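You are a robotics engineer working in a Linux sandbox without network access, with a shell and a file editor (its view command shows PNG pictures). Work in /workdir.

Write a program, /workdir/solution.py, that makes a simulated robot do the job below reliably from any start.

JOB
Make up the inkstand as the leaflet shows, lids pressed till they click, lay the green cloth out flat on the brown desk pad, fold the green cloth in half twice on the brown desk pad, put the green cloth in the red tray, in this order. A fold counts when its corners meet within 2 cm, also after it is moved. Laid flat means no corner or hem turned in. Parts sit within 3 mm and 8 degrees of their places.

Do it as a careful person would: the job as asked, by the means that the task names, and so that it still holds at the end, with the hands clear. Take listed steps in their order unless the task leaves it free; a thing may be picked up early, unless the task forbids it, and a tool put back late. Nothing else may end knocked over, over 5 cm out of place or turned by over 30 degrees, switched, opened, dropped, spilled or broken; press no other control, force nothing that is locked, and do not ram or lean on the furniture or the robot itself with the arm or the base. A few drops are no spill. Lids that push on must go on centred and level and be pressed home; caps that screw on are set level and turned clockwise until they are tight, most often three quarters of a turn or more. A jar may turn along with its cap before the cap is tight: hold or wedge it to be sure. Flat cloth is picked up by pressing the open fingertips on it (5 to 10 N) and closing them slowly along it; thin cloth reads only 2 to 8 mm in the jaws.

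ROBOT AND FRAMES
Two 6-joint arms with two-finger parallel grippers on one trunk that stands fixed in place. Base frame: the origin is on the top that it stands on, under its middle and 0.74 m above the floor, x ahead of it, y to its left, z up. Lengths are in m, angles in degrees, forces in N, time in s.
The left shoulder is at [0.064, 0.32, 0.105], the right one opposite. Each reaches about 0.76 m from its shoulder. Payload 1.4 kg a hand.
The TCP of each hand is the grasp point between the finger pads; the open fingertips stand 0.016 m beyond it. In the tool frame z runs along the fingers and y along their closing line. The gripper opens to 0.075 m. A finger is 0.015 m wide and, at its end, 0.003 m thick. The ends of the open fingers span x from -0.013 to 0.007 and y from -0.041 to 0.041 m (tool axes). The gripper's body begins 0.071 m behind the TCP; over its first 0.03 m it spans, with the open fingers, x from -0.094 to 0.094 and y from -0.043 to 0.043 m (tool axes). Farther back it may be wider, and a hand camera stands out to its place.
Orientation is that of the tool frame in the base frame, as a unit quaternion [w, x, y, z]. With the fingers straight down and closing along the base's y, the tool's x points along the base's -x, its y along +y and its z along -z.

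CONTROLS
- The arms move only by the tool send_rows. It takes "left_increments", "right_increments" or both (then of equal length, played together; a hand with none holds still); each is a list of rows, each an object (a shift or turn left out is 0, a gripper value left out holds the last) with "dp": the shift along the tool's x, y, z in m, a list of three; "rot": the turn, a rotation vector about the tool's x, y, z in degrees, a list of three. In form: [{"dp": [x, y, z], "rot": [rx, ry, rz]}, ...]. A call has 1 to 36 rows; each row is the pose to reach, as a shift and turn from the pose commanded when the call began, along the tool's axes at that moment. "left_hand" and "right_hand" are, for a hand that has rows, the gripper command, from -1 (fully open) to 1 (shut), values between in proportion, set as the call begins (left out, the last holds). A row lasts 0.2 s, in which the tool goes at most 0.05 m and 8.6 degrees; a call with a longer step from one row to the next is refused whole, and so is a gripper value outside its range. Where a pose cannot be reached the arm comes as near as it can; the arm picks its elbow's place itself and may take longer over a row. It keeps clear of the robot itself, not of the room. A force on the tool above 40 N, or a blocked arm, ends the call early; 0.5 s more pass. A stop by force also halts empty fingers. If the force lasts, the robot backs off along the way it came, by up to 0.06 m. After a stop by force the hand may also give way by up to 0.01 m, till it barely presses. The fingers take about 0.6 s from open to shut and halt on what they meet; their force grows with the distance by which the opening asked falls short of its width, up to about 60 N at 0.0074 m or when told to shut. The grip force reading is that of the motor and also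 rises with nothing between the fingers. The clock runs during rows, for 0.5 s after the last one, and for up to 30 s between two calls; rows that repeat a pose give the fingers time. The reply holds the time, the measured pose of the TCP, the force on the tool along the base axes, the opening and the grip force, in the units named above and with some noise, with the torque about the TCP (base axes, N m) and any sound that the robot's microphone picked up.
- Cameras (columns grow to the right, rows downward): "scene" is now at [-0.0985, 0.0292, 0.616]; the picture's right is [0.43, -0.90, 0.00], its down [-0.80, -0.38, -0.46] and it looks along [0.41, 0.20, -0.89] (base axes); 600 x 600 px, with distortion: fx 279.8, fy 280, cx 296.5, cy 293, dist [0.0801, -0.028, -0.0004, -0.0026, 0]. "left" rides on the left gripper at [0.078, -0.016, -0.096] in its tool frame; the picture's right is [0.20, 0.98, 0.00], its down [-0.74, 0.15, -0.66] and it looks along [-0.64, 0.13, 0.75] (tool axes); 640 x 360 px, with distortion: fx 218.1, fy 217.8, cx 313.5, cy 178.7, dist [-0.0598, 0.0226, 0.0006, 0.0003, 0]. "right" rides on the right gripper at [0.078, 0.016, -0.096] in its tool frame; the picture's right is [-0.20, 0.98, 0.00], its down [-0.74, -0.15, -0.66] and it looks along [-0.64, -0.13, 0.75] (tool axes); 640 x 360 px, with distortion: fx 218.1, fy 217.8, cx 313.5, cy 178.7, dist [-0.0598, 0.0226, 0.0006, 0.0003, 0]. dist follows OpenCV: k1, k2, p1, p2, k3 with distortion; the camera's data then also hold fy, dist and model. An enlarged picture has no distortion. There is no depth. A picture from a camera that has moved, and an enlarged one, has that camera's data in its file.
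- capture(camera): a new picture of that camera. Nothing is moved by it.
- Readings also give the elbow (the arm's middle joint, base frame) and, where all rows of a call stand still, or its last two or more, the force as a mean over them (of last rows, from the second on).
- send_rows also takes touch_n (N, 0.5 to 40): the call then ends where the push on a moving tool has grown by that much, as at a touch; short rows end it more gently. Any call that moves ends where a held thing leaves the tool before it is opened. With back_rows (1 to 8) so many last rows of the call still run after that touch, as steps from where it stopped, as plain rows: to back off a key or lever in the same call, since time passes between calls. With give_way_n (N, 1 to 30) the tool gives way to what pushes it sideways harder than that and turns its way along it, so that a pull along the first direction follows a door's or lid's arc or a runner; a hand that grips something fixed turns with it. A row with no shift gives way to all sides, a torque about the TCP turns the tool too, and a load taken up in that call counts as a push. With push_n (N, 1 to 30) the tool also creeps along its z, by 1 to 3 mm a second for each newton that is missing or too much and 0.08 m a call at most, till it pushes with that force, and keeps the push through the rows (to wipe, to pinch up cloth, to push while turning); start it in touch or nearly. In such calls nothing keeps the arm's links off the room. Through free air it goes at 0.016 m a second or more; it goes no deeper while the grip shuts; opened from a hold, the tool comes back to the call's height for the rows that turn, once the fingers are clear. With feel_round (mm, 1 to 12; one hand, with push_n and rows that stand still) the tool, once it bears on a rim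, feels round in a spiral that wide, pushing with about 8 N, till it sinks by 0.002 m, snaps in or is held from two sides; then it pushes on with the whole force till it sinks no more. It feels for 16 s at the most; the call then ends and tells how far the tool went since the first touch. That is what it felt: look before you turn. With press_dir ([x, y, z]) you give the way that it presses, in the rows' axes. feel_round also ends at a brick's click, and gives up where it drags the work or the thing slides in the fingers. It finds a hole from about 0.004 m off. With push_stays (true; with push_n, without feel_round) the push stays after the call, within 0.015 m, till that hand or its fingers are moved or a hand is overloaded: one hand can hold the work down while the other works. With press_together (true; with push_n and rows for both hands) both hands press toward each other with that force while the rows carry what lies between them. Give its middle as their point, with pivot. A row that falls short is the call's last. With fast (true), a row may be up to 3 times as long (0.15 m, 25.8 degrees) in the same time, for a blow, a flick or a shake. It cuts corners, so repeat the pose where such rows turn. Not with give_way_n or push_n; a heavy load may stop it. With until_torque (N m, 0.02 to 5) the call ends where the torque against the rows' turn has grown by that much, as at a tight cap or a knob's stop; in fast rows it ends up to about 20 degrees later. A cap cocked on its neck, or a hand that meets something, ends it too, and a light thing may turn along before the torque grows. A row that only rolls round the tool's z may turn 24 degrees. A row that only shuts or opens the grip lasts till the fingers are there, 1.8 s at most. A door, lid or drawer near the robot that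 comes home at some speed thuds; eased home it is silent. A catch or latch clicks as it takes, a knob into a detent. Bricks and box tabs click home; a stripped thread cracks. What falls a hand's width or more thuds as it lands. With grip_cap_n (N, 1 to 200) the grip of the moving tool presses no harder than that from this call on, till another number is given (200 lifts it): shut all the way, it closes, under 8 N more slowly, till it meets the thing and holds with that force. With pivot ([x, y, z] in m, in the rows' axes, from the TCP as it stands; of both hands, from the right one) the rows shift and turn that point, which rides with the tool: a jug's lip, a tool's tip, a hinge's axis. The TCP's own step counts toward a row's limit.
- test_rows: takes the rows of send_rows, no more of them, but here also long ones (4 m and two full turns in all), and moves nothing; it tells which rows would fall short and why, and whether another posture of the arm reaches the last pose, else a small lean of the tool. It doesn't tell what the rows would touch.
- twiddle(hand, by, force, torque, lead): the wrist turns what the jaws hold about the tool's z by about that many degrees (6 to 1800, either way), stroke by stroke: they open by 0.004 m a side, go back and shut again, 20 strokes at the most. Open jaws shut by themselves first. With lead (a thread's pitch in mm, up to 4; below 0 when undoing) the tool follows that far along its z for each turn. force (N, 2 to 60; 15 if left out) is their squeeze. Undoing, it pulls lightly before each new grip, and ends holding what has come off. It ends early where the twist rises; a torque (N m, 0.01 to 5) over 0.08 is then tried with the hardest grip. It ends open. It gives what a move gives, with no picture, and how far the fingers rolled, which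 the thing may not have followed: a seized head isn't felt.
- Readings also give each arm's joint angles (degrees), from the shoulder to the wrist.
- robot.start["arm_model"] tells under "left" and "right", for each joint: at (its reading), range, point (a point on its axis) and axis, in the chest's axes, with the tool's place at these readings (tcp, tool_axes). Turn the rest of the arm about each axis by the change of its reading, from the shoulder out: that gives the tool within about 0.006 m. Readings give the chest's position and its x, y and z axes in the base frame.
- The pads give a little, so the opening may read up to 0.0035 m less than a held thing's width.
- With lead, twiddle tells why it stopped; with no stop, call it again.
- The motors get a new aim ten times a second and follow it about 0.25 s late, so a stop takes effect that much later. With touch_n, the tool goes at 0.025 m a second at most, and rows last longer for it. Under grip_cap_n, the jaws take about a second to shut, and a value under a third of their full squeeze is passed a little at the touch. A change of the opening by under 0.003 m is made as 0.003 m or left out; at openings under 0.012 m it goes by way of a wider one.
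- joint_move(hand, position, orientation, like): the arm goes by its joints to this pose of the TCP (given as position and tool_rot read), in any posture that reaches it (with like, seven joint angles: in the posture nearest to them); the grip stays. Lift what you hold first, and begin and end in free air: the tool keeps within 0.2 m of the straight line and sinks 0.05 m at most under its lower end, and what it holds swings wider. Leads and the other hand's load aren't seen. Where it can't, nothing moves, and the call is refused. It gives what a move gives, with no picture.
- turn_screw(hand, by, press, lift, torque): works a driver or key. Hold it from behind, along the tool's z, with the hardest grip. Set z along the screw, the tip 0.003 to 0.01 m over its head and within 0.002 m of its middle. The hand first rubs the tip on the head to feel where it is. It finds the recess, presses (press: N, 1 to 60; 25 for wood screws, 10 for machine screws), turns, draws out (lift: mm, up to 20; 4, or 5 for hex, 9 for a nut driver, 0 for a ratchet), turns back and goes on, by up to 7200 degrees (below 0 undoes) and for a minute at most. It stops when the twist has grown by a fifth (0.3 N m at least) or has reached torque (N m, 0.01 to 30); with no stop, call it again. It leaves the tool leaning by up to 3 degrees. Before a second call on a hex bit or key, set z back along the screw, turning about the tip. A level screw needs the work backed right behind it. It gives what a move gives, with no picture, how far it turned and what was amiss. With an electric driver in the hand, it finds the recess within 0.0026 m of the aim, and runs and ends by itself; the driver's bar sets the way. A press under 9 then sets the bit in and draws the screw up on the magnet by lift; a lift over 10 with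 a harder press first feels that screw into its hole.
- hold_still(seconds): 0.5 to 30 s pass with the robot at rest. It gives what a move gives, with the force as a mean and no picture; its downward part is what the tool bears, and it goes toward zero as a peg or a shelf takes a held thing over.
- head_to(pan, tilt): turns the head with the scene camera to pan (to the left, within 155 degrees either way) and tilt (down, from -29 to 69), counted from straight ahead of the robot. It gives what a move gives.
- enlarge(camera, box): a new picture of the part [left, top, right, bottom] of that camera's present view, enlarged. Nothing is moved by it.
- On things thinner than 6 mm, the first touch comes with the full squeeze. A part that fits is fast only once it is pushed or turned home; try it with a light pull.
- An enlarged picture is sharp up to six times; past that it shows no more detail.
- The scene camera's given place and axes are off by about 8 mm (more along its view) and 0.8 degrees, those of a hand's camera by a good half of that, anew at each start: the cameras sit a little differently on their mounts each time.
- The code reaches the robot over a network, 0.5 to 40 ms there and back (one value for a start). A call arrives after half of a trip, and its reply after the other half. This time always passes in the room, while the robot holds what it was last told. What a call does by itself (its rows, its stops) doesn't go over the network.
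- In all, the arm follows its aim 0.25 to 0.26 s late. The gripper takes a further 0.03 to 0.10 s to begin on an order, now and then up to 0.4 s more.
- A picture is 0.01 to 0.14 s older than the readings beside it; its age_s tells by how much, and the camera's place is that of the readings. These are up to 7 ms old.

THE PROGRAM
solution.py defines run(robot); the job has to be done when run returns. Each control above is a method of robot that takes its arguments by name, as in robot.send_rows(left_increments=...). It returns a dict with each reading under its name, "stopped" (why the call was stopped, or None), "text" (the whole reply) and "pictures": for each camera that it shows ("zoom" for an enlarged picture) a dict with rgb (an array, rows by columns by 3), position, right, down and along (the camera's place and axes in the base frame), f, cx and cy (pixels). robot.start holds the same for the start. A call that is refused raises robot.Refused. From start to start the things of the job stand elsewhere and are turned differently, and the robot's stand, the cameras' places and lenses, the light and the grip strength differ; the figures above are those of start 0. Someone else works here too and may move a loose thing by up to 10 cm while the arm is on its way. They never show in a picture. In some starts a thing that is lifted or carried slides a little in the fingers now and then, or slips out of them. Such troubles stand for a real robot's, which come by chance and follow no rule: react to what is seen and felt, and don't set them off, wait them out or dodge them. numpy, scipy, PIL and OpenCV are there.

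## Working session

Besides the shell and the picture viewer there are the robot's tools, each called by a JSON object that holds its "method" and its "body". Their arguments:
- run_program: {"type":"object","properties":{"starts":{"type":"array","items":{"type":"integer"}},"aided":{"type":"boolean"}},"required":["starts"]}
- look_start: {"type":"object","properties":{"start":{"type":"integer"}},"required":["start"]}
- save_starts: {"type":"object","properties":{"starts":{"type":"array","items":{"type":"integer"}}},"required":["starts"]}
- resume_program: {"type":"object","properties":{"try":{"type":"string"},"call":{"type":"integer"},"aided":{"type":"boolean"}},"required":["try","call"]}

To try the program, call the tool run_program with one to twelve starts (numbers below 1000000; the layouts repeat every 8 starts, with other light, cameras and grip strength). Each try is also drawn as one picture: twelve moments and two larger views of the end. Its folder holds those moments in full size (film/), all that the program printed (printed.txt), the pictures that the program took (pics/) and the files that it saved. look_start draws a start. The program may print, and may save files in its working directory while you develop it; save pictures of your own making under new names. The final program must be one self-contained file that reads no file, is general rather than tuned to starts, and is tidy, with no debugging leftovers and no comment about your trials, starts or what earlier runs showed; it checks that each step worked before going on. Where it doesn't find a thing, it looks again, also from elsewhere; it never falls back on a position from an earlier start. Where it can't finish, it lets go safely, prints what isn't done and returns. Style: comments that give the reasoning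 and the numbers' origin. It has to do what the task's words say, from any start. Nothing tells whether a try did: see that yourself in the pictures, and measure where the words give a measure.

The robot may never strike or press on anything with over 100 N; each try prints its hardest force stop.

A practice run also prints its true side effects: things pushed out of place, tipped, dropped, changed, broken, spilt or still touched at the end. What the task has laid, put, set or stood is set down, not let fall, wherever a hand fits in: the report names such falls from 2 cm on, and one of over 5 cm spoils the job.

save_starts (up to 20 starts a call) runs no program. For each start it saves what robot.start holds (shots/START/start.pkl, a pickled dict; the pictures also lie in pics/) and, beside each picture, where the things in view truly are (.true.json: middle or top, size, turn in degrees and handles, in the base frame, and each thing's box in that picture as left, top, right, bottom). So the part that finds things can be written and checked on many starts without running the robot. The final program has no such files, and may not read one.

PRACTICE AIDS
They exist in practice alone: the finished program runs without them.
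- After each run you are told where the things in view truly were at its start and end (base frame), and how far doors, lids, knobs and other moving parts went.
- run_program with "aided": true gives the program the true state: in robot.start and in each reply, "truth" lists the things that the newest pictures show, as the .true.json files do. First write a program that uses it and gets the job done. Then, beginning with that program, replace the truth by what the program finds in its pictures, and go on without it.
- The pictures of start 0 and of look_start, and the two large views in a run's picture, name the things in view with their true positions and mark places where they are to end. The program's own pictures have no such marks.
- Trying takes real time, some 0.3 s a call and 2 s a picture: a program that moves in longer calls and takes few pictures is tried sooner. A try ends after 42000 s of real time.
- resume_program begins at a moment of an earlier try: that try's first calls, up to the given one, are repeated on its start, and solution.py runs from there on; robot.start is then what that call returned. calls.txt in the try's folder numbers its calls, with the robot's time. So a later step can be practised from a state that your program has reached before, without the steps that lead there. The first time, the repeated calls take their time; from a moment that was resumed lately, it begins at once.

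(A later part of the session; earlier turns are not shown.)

View /workdir/pics/m.png

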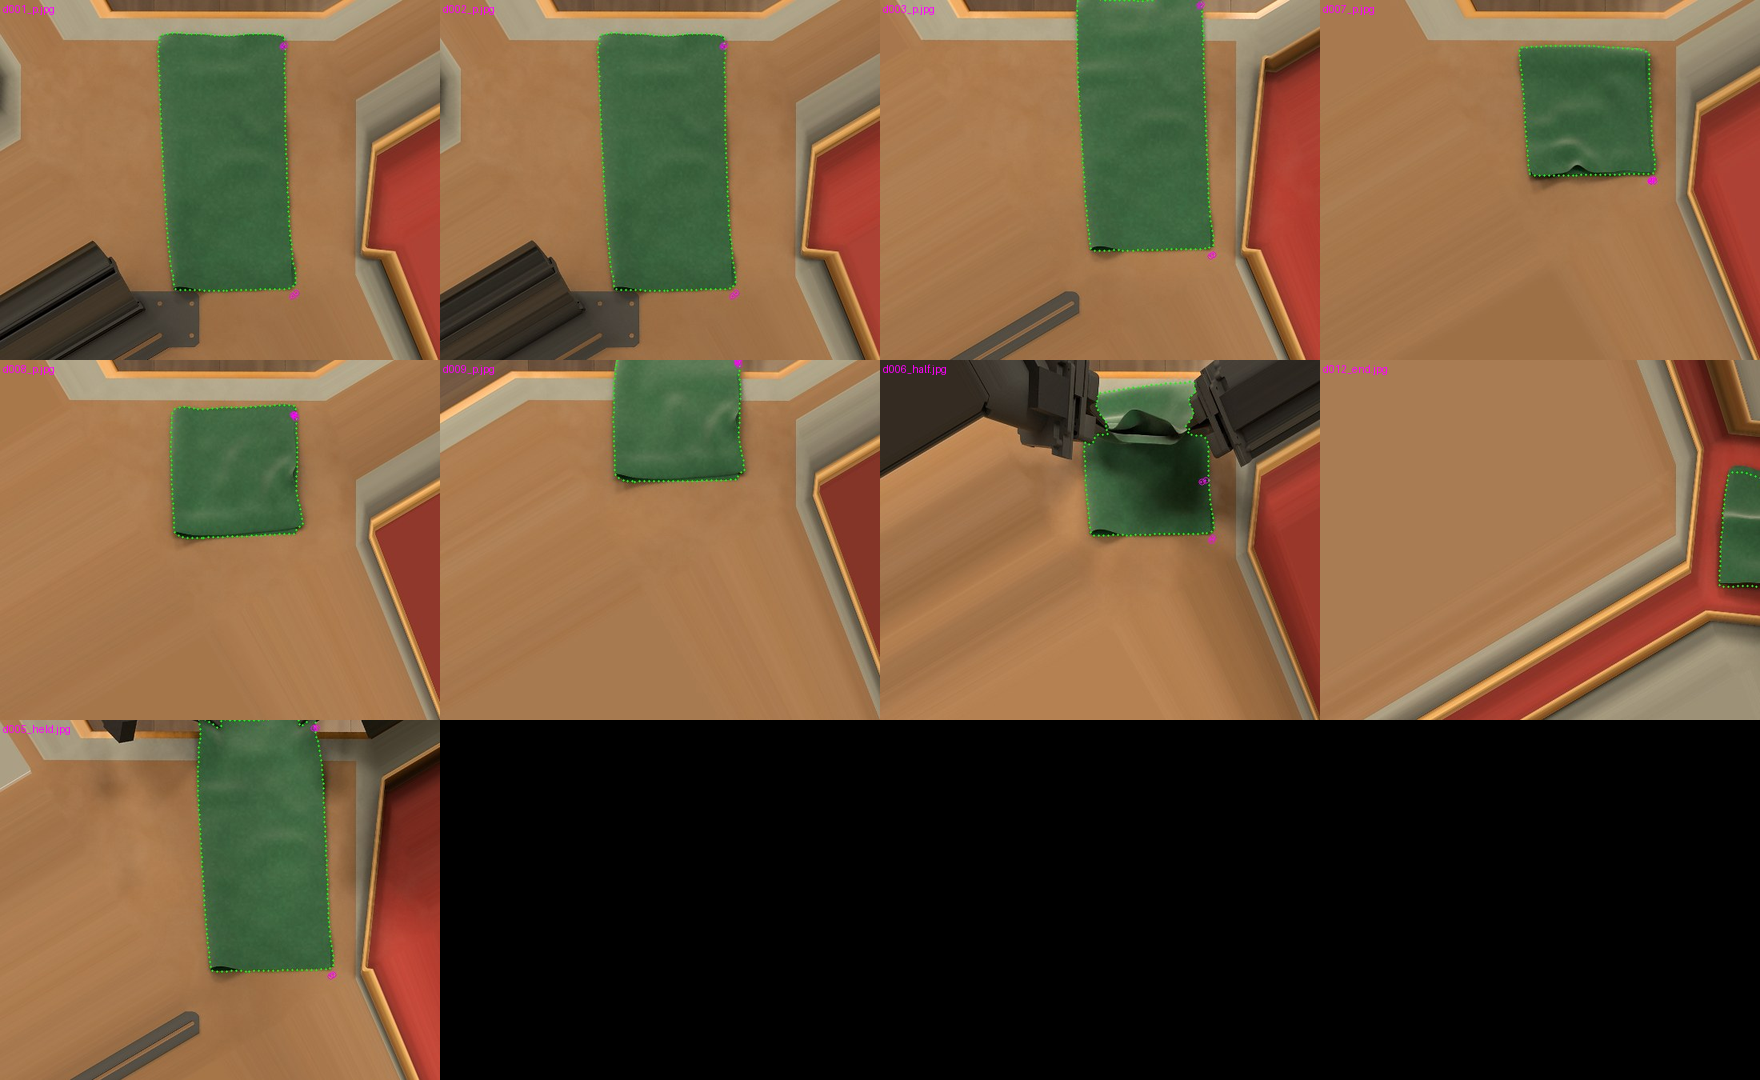

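```bash
cd /workdir && ls && wc -l src/*.py && cat tools/b.sh
```

```text
__pycache__
old
pics
runs
shots
solution.py
src
src_068
src_073
src_078
start0
tools
   251 src/a_geo.py
   286 src/b_see.py
   357 src/c_rig.py
   197 src/d_cal.py
   108 src/dbg.py
     0 src/exp.py
   119 src/f_ink.py
   351 src/g_ink.py
   162 src/m_cloth.py
   261 src/n_cloth.py
   345 src/p_fold.py
  2437 total
#!/bin/bash
cd /workdir/src; cat [a-y]_*.py dbg.py ${1:-exp.py} > ../solution.py; python3 -m py_compile ../solution.py
```

```bash
cd /workdir && cat src/p_fold.py
```

```text
# ------------------------------------------- spreading, folding and stowing

HALF = CLOTH_SIDE / 2


def inspect(rig):
    step_aside(rig)
    return PATCH(rig, 'p')


def lane(rig):
    """The y along which the spread cloth keeps clear of the things on either side of the pad."""
    return rig.model['pad'][1] - 0.015


def pad_front(rig):
    return rig.model['pad'][0] + PAD_SIDE / 2


def take_far_edge(rig, width, y, jut):
    """Slide the cloth until its far edge juts over the desk's, and scoop up both ends of that edge.

    Cloth follows a pull but not a push, so no end is moved back. An overhang droops and then cannot
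    be measured, so the last pull starts from a place seen, and is nearly straight.
    Returns the distance of the hands, and how far the cloth reaches out beside the right and the left one.
    """
    patch = inspect(rig)
    ends, pulls = patch.far_edge(width), 0
    if ends is None:
        raise Trouble('the cloth shows no straight edge')
    for first in (True, False, False, False, False):
        LOG('ends', ends.ravel())
        jutting = ends[:, 0] > rig.brink + (0.002 if pulls < 2 else -0.004)
        if jutting.all():
            break
        way = heading(ends[1] - ends[0])
        spots = ends + np.outer([1, -1], toward(way)) * 0.022 + 0.05 * toward(way + 90)
        if first and abs(way - 90) > 8:
            x = max(rig.brink - 0.025, ends[:, 0].max())
        else:
            x, pulls = rig.brink + (0.012 if pulls else jut), pulls + 1
        ends[jutting, 0] = x
        slide(rig, dict(zip(rig.arms, spots)), ends.mean(0), [x, y if first else ends[:, 1].mean()], 90 - heading(ends[1] - ends[0]))
        patch = inspect(rig)
        ends = patch.far_corners()
    else:
        raise Trouble('the cloth does not slide')
    across = CLOTH_PLAN.xy[patch.mask & (np.abs(CLOTH_PLAN.xy[..., 0] - rig.brink + 0.008) < 0.003), 1]
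    scoop(rig, {rig.right: across.min(), rig.left: across.max()})
    right, left = rig.right.spot, rig.left.spot
    return length(left - right), (right[1] - across.min(), across.max() - left[1])


def lead_of_edge(rig, span):
    """How far the scooped edge reaches out beyond the fingers."""
    middle = (rig.left.spot + rig.right.spot) / 2
    rim = PATCH(rig, 'held', z=middle[2]).rim - middle[:2]
    return np.clip(np.mean([rim[np.abs(rim[:, 1] - k * (span / 2 - 0.02)) < 0.008, 0].max() for k in (1, -1)]), 0, 0.03)


def draw_in(rig, patch):
    """Pull cloth that hangs over the desk's edge back onto the pad; if it is spread, by its near side."""
    ends = patch.quadrangle()[[1, 0]]
    way = heading(ends[1] - ends[0])
    near = pad_front(rig) + 0.004 - CLOTH_SIDE
    if patch.area > 0.6 * CLOTH_SIDE ** 2 and ends[:, 0].max() > near + 0.008:
        spots = ends + np.outer([0.025, -0.04], toward(way)) + 0.06 * toward(way - 90)
        spots = dict(zip(rig.arms, [patch.within(spot, 0.015) for spot in spots]))
        return slide(rig, spots, ends.mean(0), [near, lane(rig)], 90 - way)
    spots = [patch.within([rig.brink - 0.16, patch.middle[1] + side], 0.015) for side in (-0.11, 0.11)]
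    spots = dict(zip(rig.arms, spots)) if spots[1][1] - spots[0][1] > 0.13 else {rig.right: patch.within(np.mean(spots, 0), 0.015)}
    slide(rig, spots, patch.middle, [patch.middle[0] - 0.07, lane(rig) - 0.02], 0)


def tauten(rig, place):
    """Lift the cloth and draw the hands apart until it pulls, or as far as a hem reaches; returns their distance."""
    left, right = rig.left, rig.right
    least = np.clip(length(left.spot - right.spot) - 0.01, 0.085, 0.24)
    turned = wrap(heading(left.spot - right.spot) - 90)
    carry(rig, {arm: [[*arm.spot[:2], 0.12, arm.yaw],
                      [*(place + [0, -MIRROR[arm.side] * least / 2, 0]), np.clip(arm.yaw - turned, -30, 50)]]
                for arm in rig.arms})
    for span in np.arange(least, CLOTH_SIDE - 0.02, 0.012):
        carry_between(rig, [(*place, span, 0)])
        pull = (right.force[1] - left.force[1]) / 2
        check_hold(rig.arms)
        if pull > 5:
            break
    LOG('   tauten %.3f -> %.3f %.1f' % (least, span, pull))
    return max(least, span - 0.02)


def stances_on_hem(rig, patch, tried, turn):
    """Stances for the two hands on the ends of the likeliest hem, the farther one first.

    A hem that is turned from y by about this angle is preferred, and so is one that was not tried before.
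    """
    stances, options = functools.lru_cache(None)(stances_on), []
    for doubt, i, j in patch.hems():
        if options and doubt > min(option[0] for option in options):
            break
        if patch.area > HEAP:  # what was held last lies near, and may be twisted
            doubt += np.interp(patch.rim[[i, j], 0], [rig.brink - 0.25, rig.brink - 0.19], [1, 0]).sum()
        for one, other, flipped in (((i, 1), (j, -1), 0), ((j, -1), (i, 1), 0.5)):
            turned = abs(wrap(heading(patch.rim[one[0]] - patch.rim[other[0]]) - 90))
            for left, right in itertools.product(stances(rig.left, patch, *one), stances(rig.right, patch, *other)) if turned < 110 else ():
                again = sum(max(length(left.spot - a), length(right.spot - b)) < 0.025 for a, b in tried)
                options.append((doubt + flipped + 2 * again + (left.cost + right.cost) / 2
                                + ((turned - turn) / (40 if turn or patch.area < HEAP else 100)) ** 2
                                + (max(0, 1 - left.shut.apart(right.shut)) / 2) ** 2
                                + (max(0, 0.12 - length(left.ridge - right.ridge)) / 0.035) ** 2, left, right))
    for c, left, right in sorted(options, key=lambda o: o[0])[:3]: LOG('option', left.spot.round(3), right.spot.round(3), '%.1f %.1f %.1f = %.1f' % (left.cost, right.cost, left.shut.apart(right.shut), c))
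    if not options:
        raise Trouble('the hands cannot get at the cloth')
    _, left, right = min(options, key=lambda option: option[0])
    tried.append((left.spot, right.spot))
    return (left, right) if left.spot[0] > right.spot[0] + 0.1 else (right, left)


def make_room(rig, first, second):
    """Lean the hand that has pinched away from where the other will, and draw it back no more than it must."""
    nearest = min(second.open, second.shut, key=first.shut.apart)
    for back in np.arange(0, 0.1, 0.015):
        move = at(back * unit(first.ridge - second.ridge), back / 3)
        with contextlib.suppress(Trouble):
            wish = (first.arm.spot + move, down(first.yaw, first.pitch))
            if length(compromise({first.arm: wish}, beside=nearest)[0]) < 45:
                break
    else:
        raise Trouble('the hands are in each other\'s way')
    shift(rig, {first.arm: move}, beside=nearest)


def pull_open(rig, first, second):
    """Pinch both ends of a hem, hang the cloth over the desk's edge and drag it in, which smooths its far half."""
    pinch(first)
    make_room(rig, first, second)
    pinch(second)
    y = lane(rig) - 0.015
    span = tauten(rig, np.array([rig.brink - 0.06, y, 0.32])); SEE(rig, 'taut')
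    way = [(0.035, 0.28), (0.04, 0.12), (-0.04, 0.04), (-0.20, 0.04), (-0.24, 0.08), (-0.285, 0.02)]
    carry_between(rig, [(rig.brink + x, y, z, span, 0) for x, z in way])
    let_go(rig, rig.arms)


def hang_out(rig, width):
    """Lift the cloth by its far corners until the near ones fall open, and lay it down outward.

    The hem must trail as it lands, or it tucks under; so the cloth is laid too far out, to be drawn in next.
    """
    y, near, far = lane(rig), FOOT['left'][0] + 0.14, rig.brink + 0.05  # no nearer can the left hand be held that high
    span, _ = take_far_edge(rig, width, y, 0.016)
    carry_between(rig, [(x, y, z, span, 0) for x, z in [(rig.brink - 0.02, 0.15), (near + 0.1, 0.325), (near, 0.325)]])
    rig.robot.hold_still(seconds=1.5); SEE(rig, 'hang', HB - [0.15, 0, 0])
    way = [(near, 0.295), (near + 0.08, 0.262), (far - 0.025, 0.045), (far, 0.008)]
    carry_between(rig, [(x, y, z, span, 0) for x, z in way], step=0.015)
    check_hold(rig.arms)
    slip_out(rig)


def lies_flat(rig):
    """Whether the cloth lies flat. The left shoulder hides one corner from the head, so the right hand looks there."""
    rig.right.go(*rig.right.lean([0.24, lane(rig) + 0.02, 0.10], 110))
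    second = rig.right.look(); SAVE('second', second.rgb)
    step_aside(rig)
    patch = Patch(rig, second=second); SHOWP(patch, 'flat')
    LOG('creased', patch.creased.sum())
    return is_oblong(patch, CLOTH_SIDE, CLOTH_SIDE, 0.011)


def is_oblong(patch, along_x, along_y, slack):
    """Whether the outline has four straight sides of these lengths that run out into its corners."""
    q = patch.quadrangle()
    off = length(q - np.roll(q, -1, 0)) - [along_y, along_x] * 2
    blunt, ragged = cdist(q, patch.rim).min(1), patch.off_sides(q).min(0).max()
    LOG('oblong off', (off * 1000).round(), 'blunt', (blunt * 1000).round(), 'ragged %.0f' % (ragged * 1000), 'skew %.1f' % wrap(heading(q[0] + q[3] - q[1] - q[2]) - heading(q[2] + q[3] - q[0] - q[1]) - 90), q.mean(0))
    return max(np.ptp(off) / 1.7, abs(off.mean()), blunt.max(), ragged) < slack


def spread_out(rig):
    """Work on the cloth, whatever its state, until it lies flat on the pad."""
    tried, hung = [], False
    for _ in range(28):
        try:
            patch = inspect(rig); MARK(rig, 'spread%d' % _calls[0])
            edge = patch.far_edge(CLOTH_SIDE, 0.08) if patch.area > 0.6 * CLOTH_SIDE ** 2 else None
            width = 0 if edge is None else length(edge[1] - edge[0])
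            if patch.middle[1] < rig.model['pad'][1] - PAD_SIDE / 2 + 0.03:
                fetch_back(rig, patch)
            elif (patch.rim[:, 0] > rig.brink - 0.003).sum() * STRIDE > (0.06 if width else 0.02):
                draw_in(rig, patch)
            elif patch.area > 0.9 * CLOTH_SIDE ** 2 and lies_flat(rig):
                if patch.far_corners()[:, 0].mean() < pad_front(rig) + 0.015:
                    return
                draw_in(rig, patch)
            elif width > CLOTH_SIDE - 0.018 or (width and not hung):
                hung = True
                hang_out(rig, width)
            elif patch.area < HEAP and patch.middle[0] < rig.brink - 0.2:  # too near for the left hand
                slide(rig, {rig.right: patch.middle}, patch.middle, [rig.brink - 0.14, lane(rig) - 0.02], 0)
            else:
                # A strip that is turned in along one side stays so until the cloth is hung by a side.
                turn, hung = 90 * hung, False
                both = stances_on_hem(rig, patch, tried, turn); SHOWP(patch, 'q', [s.spot for s in both])
                pull_open(rig, *both)
        except MISHAPS as trouble:
            LOG('TROUBLE', trouble, WHERE(trouble))
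            put_down(rig)
    raise Trouble('the cloth does not come to lie flat')


def fetch_back(rig, patch):
    """Lift the cloth from where it lies beside the pad, as in the tray, and lower it onto the pad."""
    outer = patch.within(patch.middle, 0.6 * patch.depth.max())
    pinch(min((Stance(rig.right, outer - GATHER / 2 * toward(way), way, pitch, 0, 0)
               for way in (0, 90) for pitch in range(-16, 50, 8)), key=lambda each: each.cost))
    shift(rig, {rig.right: 0.27 * UP}, 0.025)
    put_down(rig)


def fold_once(rig):
    """Fold the flat cloth in half.

    Hung over the desk's edge and dragged in, its free half comes to lie smooth; the held edge is then
    brought out again to where the free one is seen, so the fingers let go just as they took hold.
    """
    y, front = lane(rig), pad_front(rig) - 0.01
    span, beside = take_far_edge(rig, CLOTH_SIDE, y, 0.016)
    lead = lead_of_edge(rig, span); LOG('lead', lead, span, beside)
    way = [(0, 0.05), (-0.03, 0.20), (0.012, 0.31), (0.04, 0.295), (0.03, 0.25)]
    carry_between(rig, [(rig.brink + x, y, z, span, 0) for x, z in way])
    carry_between(rig, [(front - back, y, z, span, 0) for back, z in [(0.058, 0.25), (0.135, 0.16), (0.13, 0.05)]], step=0.015)
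    check_hold(rig.arms)
    ends = PATCH(rig, 'half').far_edge(CLOTH_SIDE, 0.02)
    LOG('half', None if ends is None else ends.ravel())
    if ends is None:
        raise Trouble('the lower half does not lie smooth')
    turned = heading(ends[1] - ends[0]) - 90
    goal = placed([0.003 - lead, (beside[0] - beside[1]) / 2, 0], [*ends.mean(0), turned])[:2]  # the edge recedes by 3 mm as it falls
    way = [(0.03, 0.018), (0, 0.008)]
    carry_between(rig, [(*(goal - back * toward(turned)), z, span + 0.003, turned) for back, z in way], step=0.01)
    rig.look(); CLOTH('down')
    slip_out(rig)
    patch = inspect(rig)
    if not is_oblong(patch, HALF, CLOTH_SIDE, 0.015):
        raise Trouble('the corners of the first fold do not meet')
    return patch


def turn_round(rig, patch, reach, angle, goal):
    """Give the folded cloth a quarter turn, the hands pressing on two spots that lie at reach from its middle."""
    q = patch.quadrangle()
    middle, turned = q.mean(0), heading(q[0] + q[3] - q[1] - q[2]) - 90
    spots = placed(at(np.outer([-1, 1], reach), 0), [*middle, turned])[:, :2]
    slide(rig, dict(zip(rig.arms, spots)), middle, goal, angle - turned)


def fold_again(rig):
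    """Fold the doubled cloth, whose open side is on the right, by turning its far half over onto the near one.

    Its layers would shift if it hung free, so the near half stays down; it is only dragged out to where
    the left hand can reach it.
    """
    y = lane(rig) - 0.075
    span, beside = take_far_edge(rig, HALF, y, 0.02)
    lead = lead_of_edge(rig, span); LOG('lead', lead, span, beside)
    carry_between(rig, [(rig.brink + 0.01, y, 0.05, span, 0, 0), (rig.brink + 0.04, y, 0.11, span, 0, 0.15)], step=0.012)
    x, y = Patch(rig).near_corners().mean(0); CLOTH('dragged')
    arch = [(0.15, 0.10, 0.45), (0.085, 0.06, 0.8)]
    carry_between(rig, [(x + out, y, z, span, 0, flip) for out, z, flip in arch], step=0.012)
    check_hold(rig.arms)
    ends = PATCH(rig, 'half').near_corners(); LOG('near', ends.ravel())
    turned = heading(ends[1] - ends[0]) - 90 - 3  # the left hand leans, so its end lands 7 mm farther on
    goal = placed([lead + 0.002, beside[0] + span / 2, 0], [*ends[0], turned])[:2]
    arch = [(0.025, 0.025, 1), (0, 0.009, 1)]
    carry_between(rig, [(*(goal + out * toward(turned)), z, span, turned, flip) for out, z, flip in arch], step=0.012)
    rig.look(); CLOTH('down')
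    slip_out(rig)
    patch = inspect(rig); SPREAD('fold2')
    if not is_oblong(patch, HALF, HALF, 0.014):
        raise Trouble('the corners of the second fold do not meet')
    return patch


def stow(rig):
    """Carry the folded cloth to the tray by an open side, so that its corners stay clamped together."""
    y = lane(rig) - 0.05
    span, _ = take_far_edge(rig, HALF, y, 0.024)
    if rig.right.width < 0.0028:  # four layers read 3.3 mm, three 2.5 mm
        raise Trouble('a corner of the cloth lies short of the others')
    carry_between(rig, [(rig.brink - 0.04, y, 0.19, span, 0)])
    tray = find_tray(rig)
    for _ in range(3):  # the tray may have been moved meanwhile
        carry_between(rig, [(*placed([-0.085, 0, 0.19], tray), span, tray[2])])
        before, tray = tray, find_tray(rig); SAVE('tray', rig.look().rgb)
        if length(tray[:2] - before[:2]) < 0.02:
            break
    way = [(-0.085, 0.145), (-0.03, 0.11), (0.055, 0.018)]
    carry_between(rig, [(*placed([x, 0, z], before), span, before[2]) for x, z in way], step=0.015)
    check_hold(rig.arms)
    slip_out(rig)
    step_aside(rig)
    patch = PATCH(rig, 'end', z=0.012); SPREAD('end')
    inside = np.abs((patch.rim - before[:2]) @ rot('z', before[2])[:2, :2]).max() < 0.125
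    if not (is_oblong(patch, HALF, HALF, 0.018) and inside):
        raise Trouble('the cloth does not lie folded in the tray')


# ---------------------------------------------------------------- the job

def do_job(rig, steps):
    """Do the steps in their order, and keep in steps those that are still to do."""
    calibrate(rig); LOG('pad', rig.model['pad']); MARK(rig, 'cal')
    Inkstand(rig).make_up()
    cloth_steps = steps[1:]
    rig.brink = find_brink(rig); LOG('pad', rig.model['pad'], rig.brink); MARK(rig, 'ink')
    for tries_left in range(4, -1, -1):
        try:
            steps[:] = cloth_steps
            find_tray(rig)
            spread_out(rig); MARK(rig, 'flat%d' % tries_left)
            steps.pop(0)
            turn_round(rig, fold_once(rig), [0, 0.11], -90, [rig.brink - 0.19, lane(rig) - 0.03]); MARK(rig, 'turned%d' % tries_left)
            turn_round(rig, fold_again(rig), [0.044, 0.044], 90, [rig.brink - 0.13, lane(rig) - 0.04]); MARK(rig, 'square%d' % tries_left)
            steps.pop(0)
            stow(rig)
            steps.pop(0)
            return
        except MISHAPS as trouble:
            LOG('TROUBLE', trouble, WHERE(trouble))
            if not tries_left:
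                raise
            put_down(rig)


def main(robot):
    rig = Rig(Spy(robot))
    steps = ['make up the inkstand', 'lay the cloth out flat', 'fold the cloth twice', 'put the cloth in the tray']
    try:
        do_job(rig, steps)
    except MISHAPS as trouble:
        print('Not done: %s (%s).' % (', '.join(steps), trouble))
        put_down(rig) if rig.brink else withdraw(rig, rig.arms)
```

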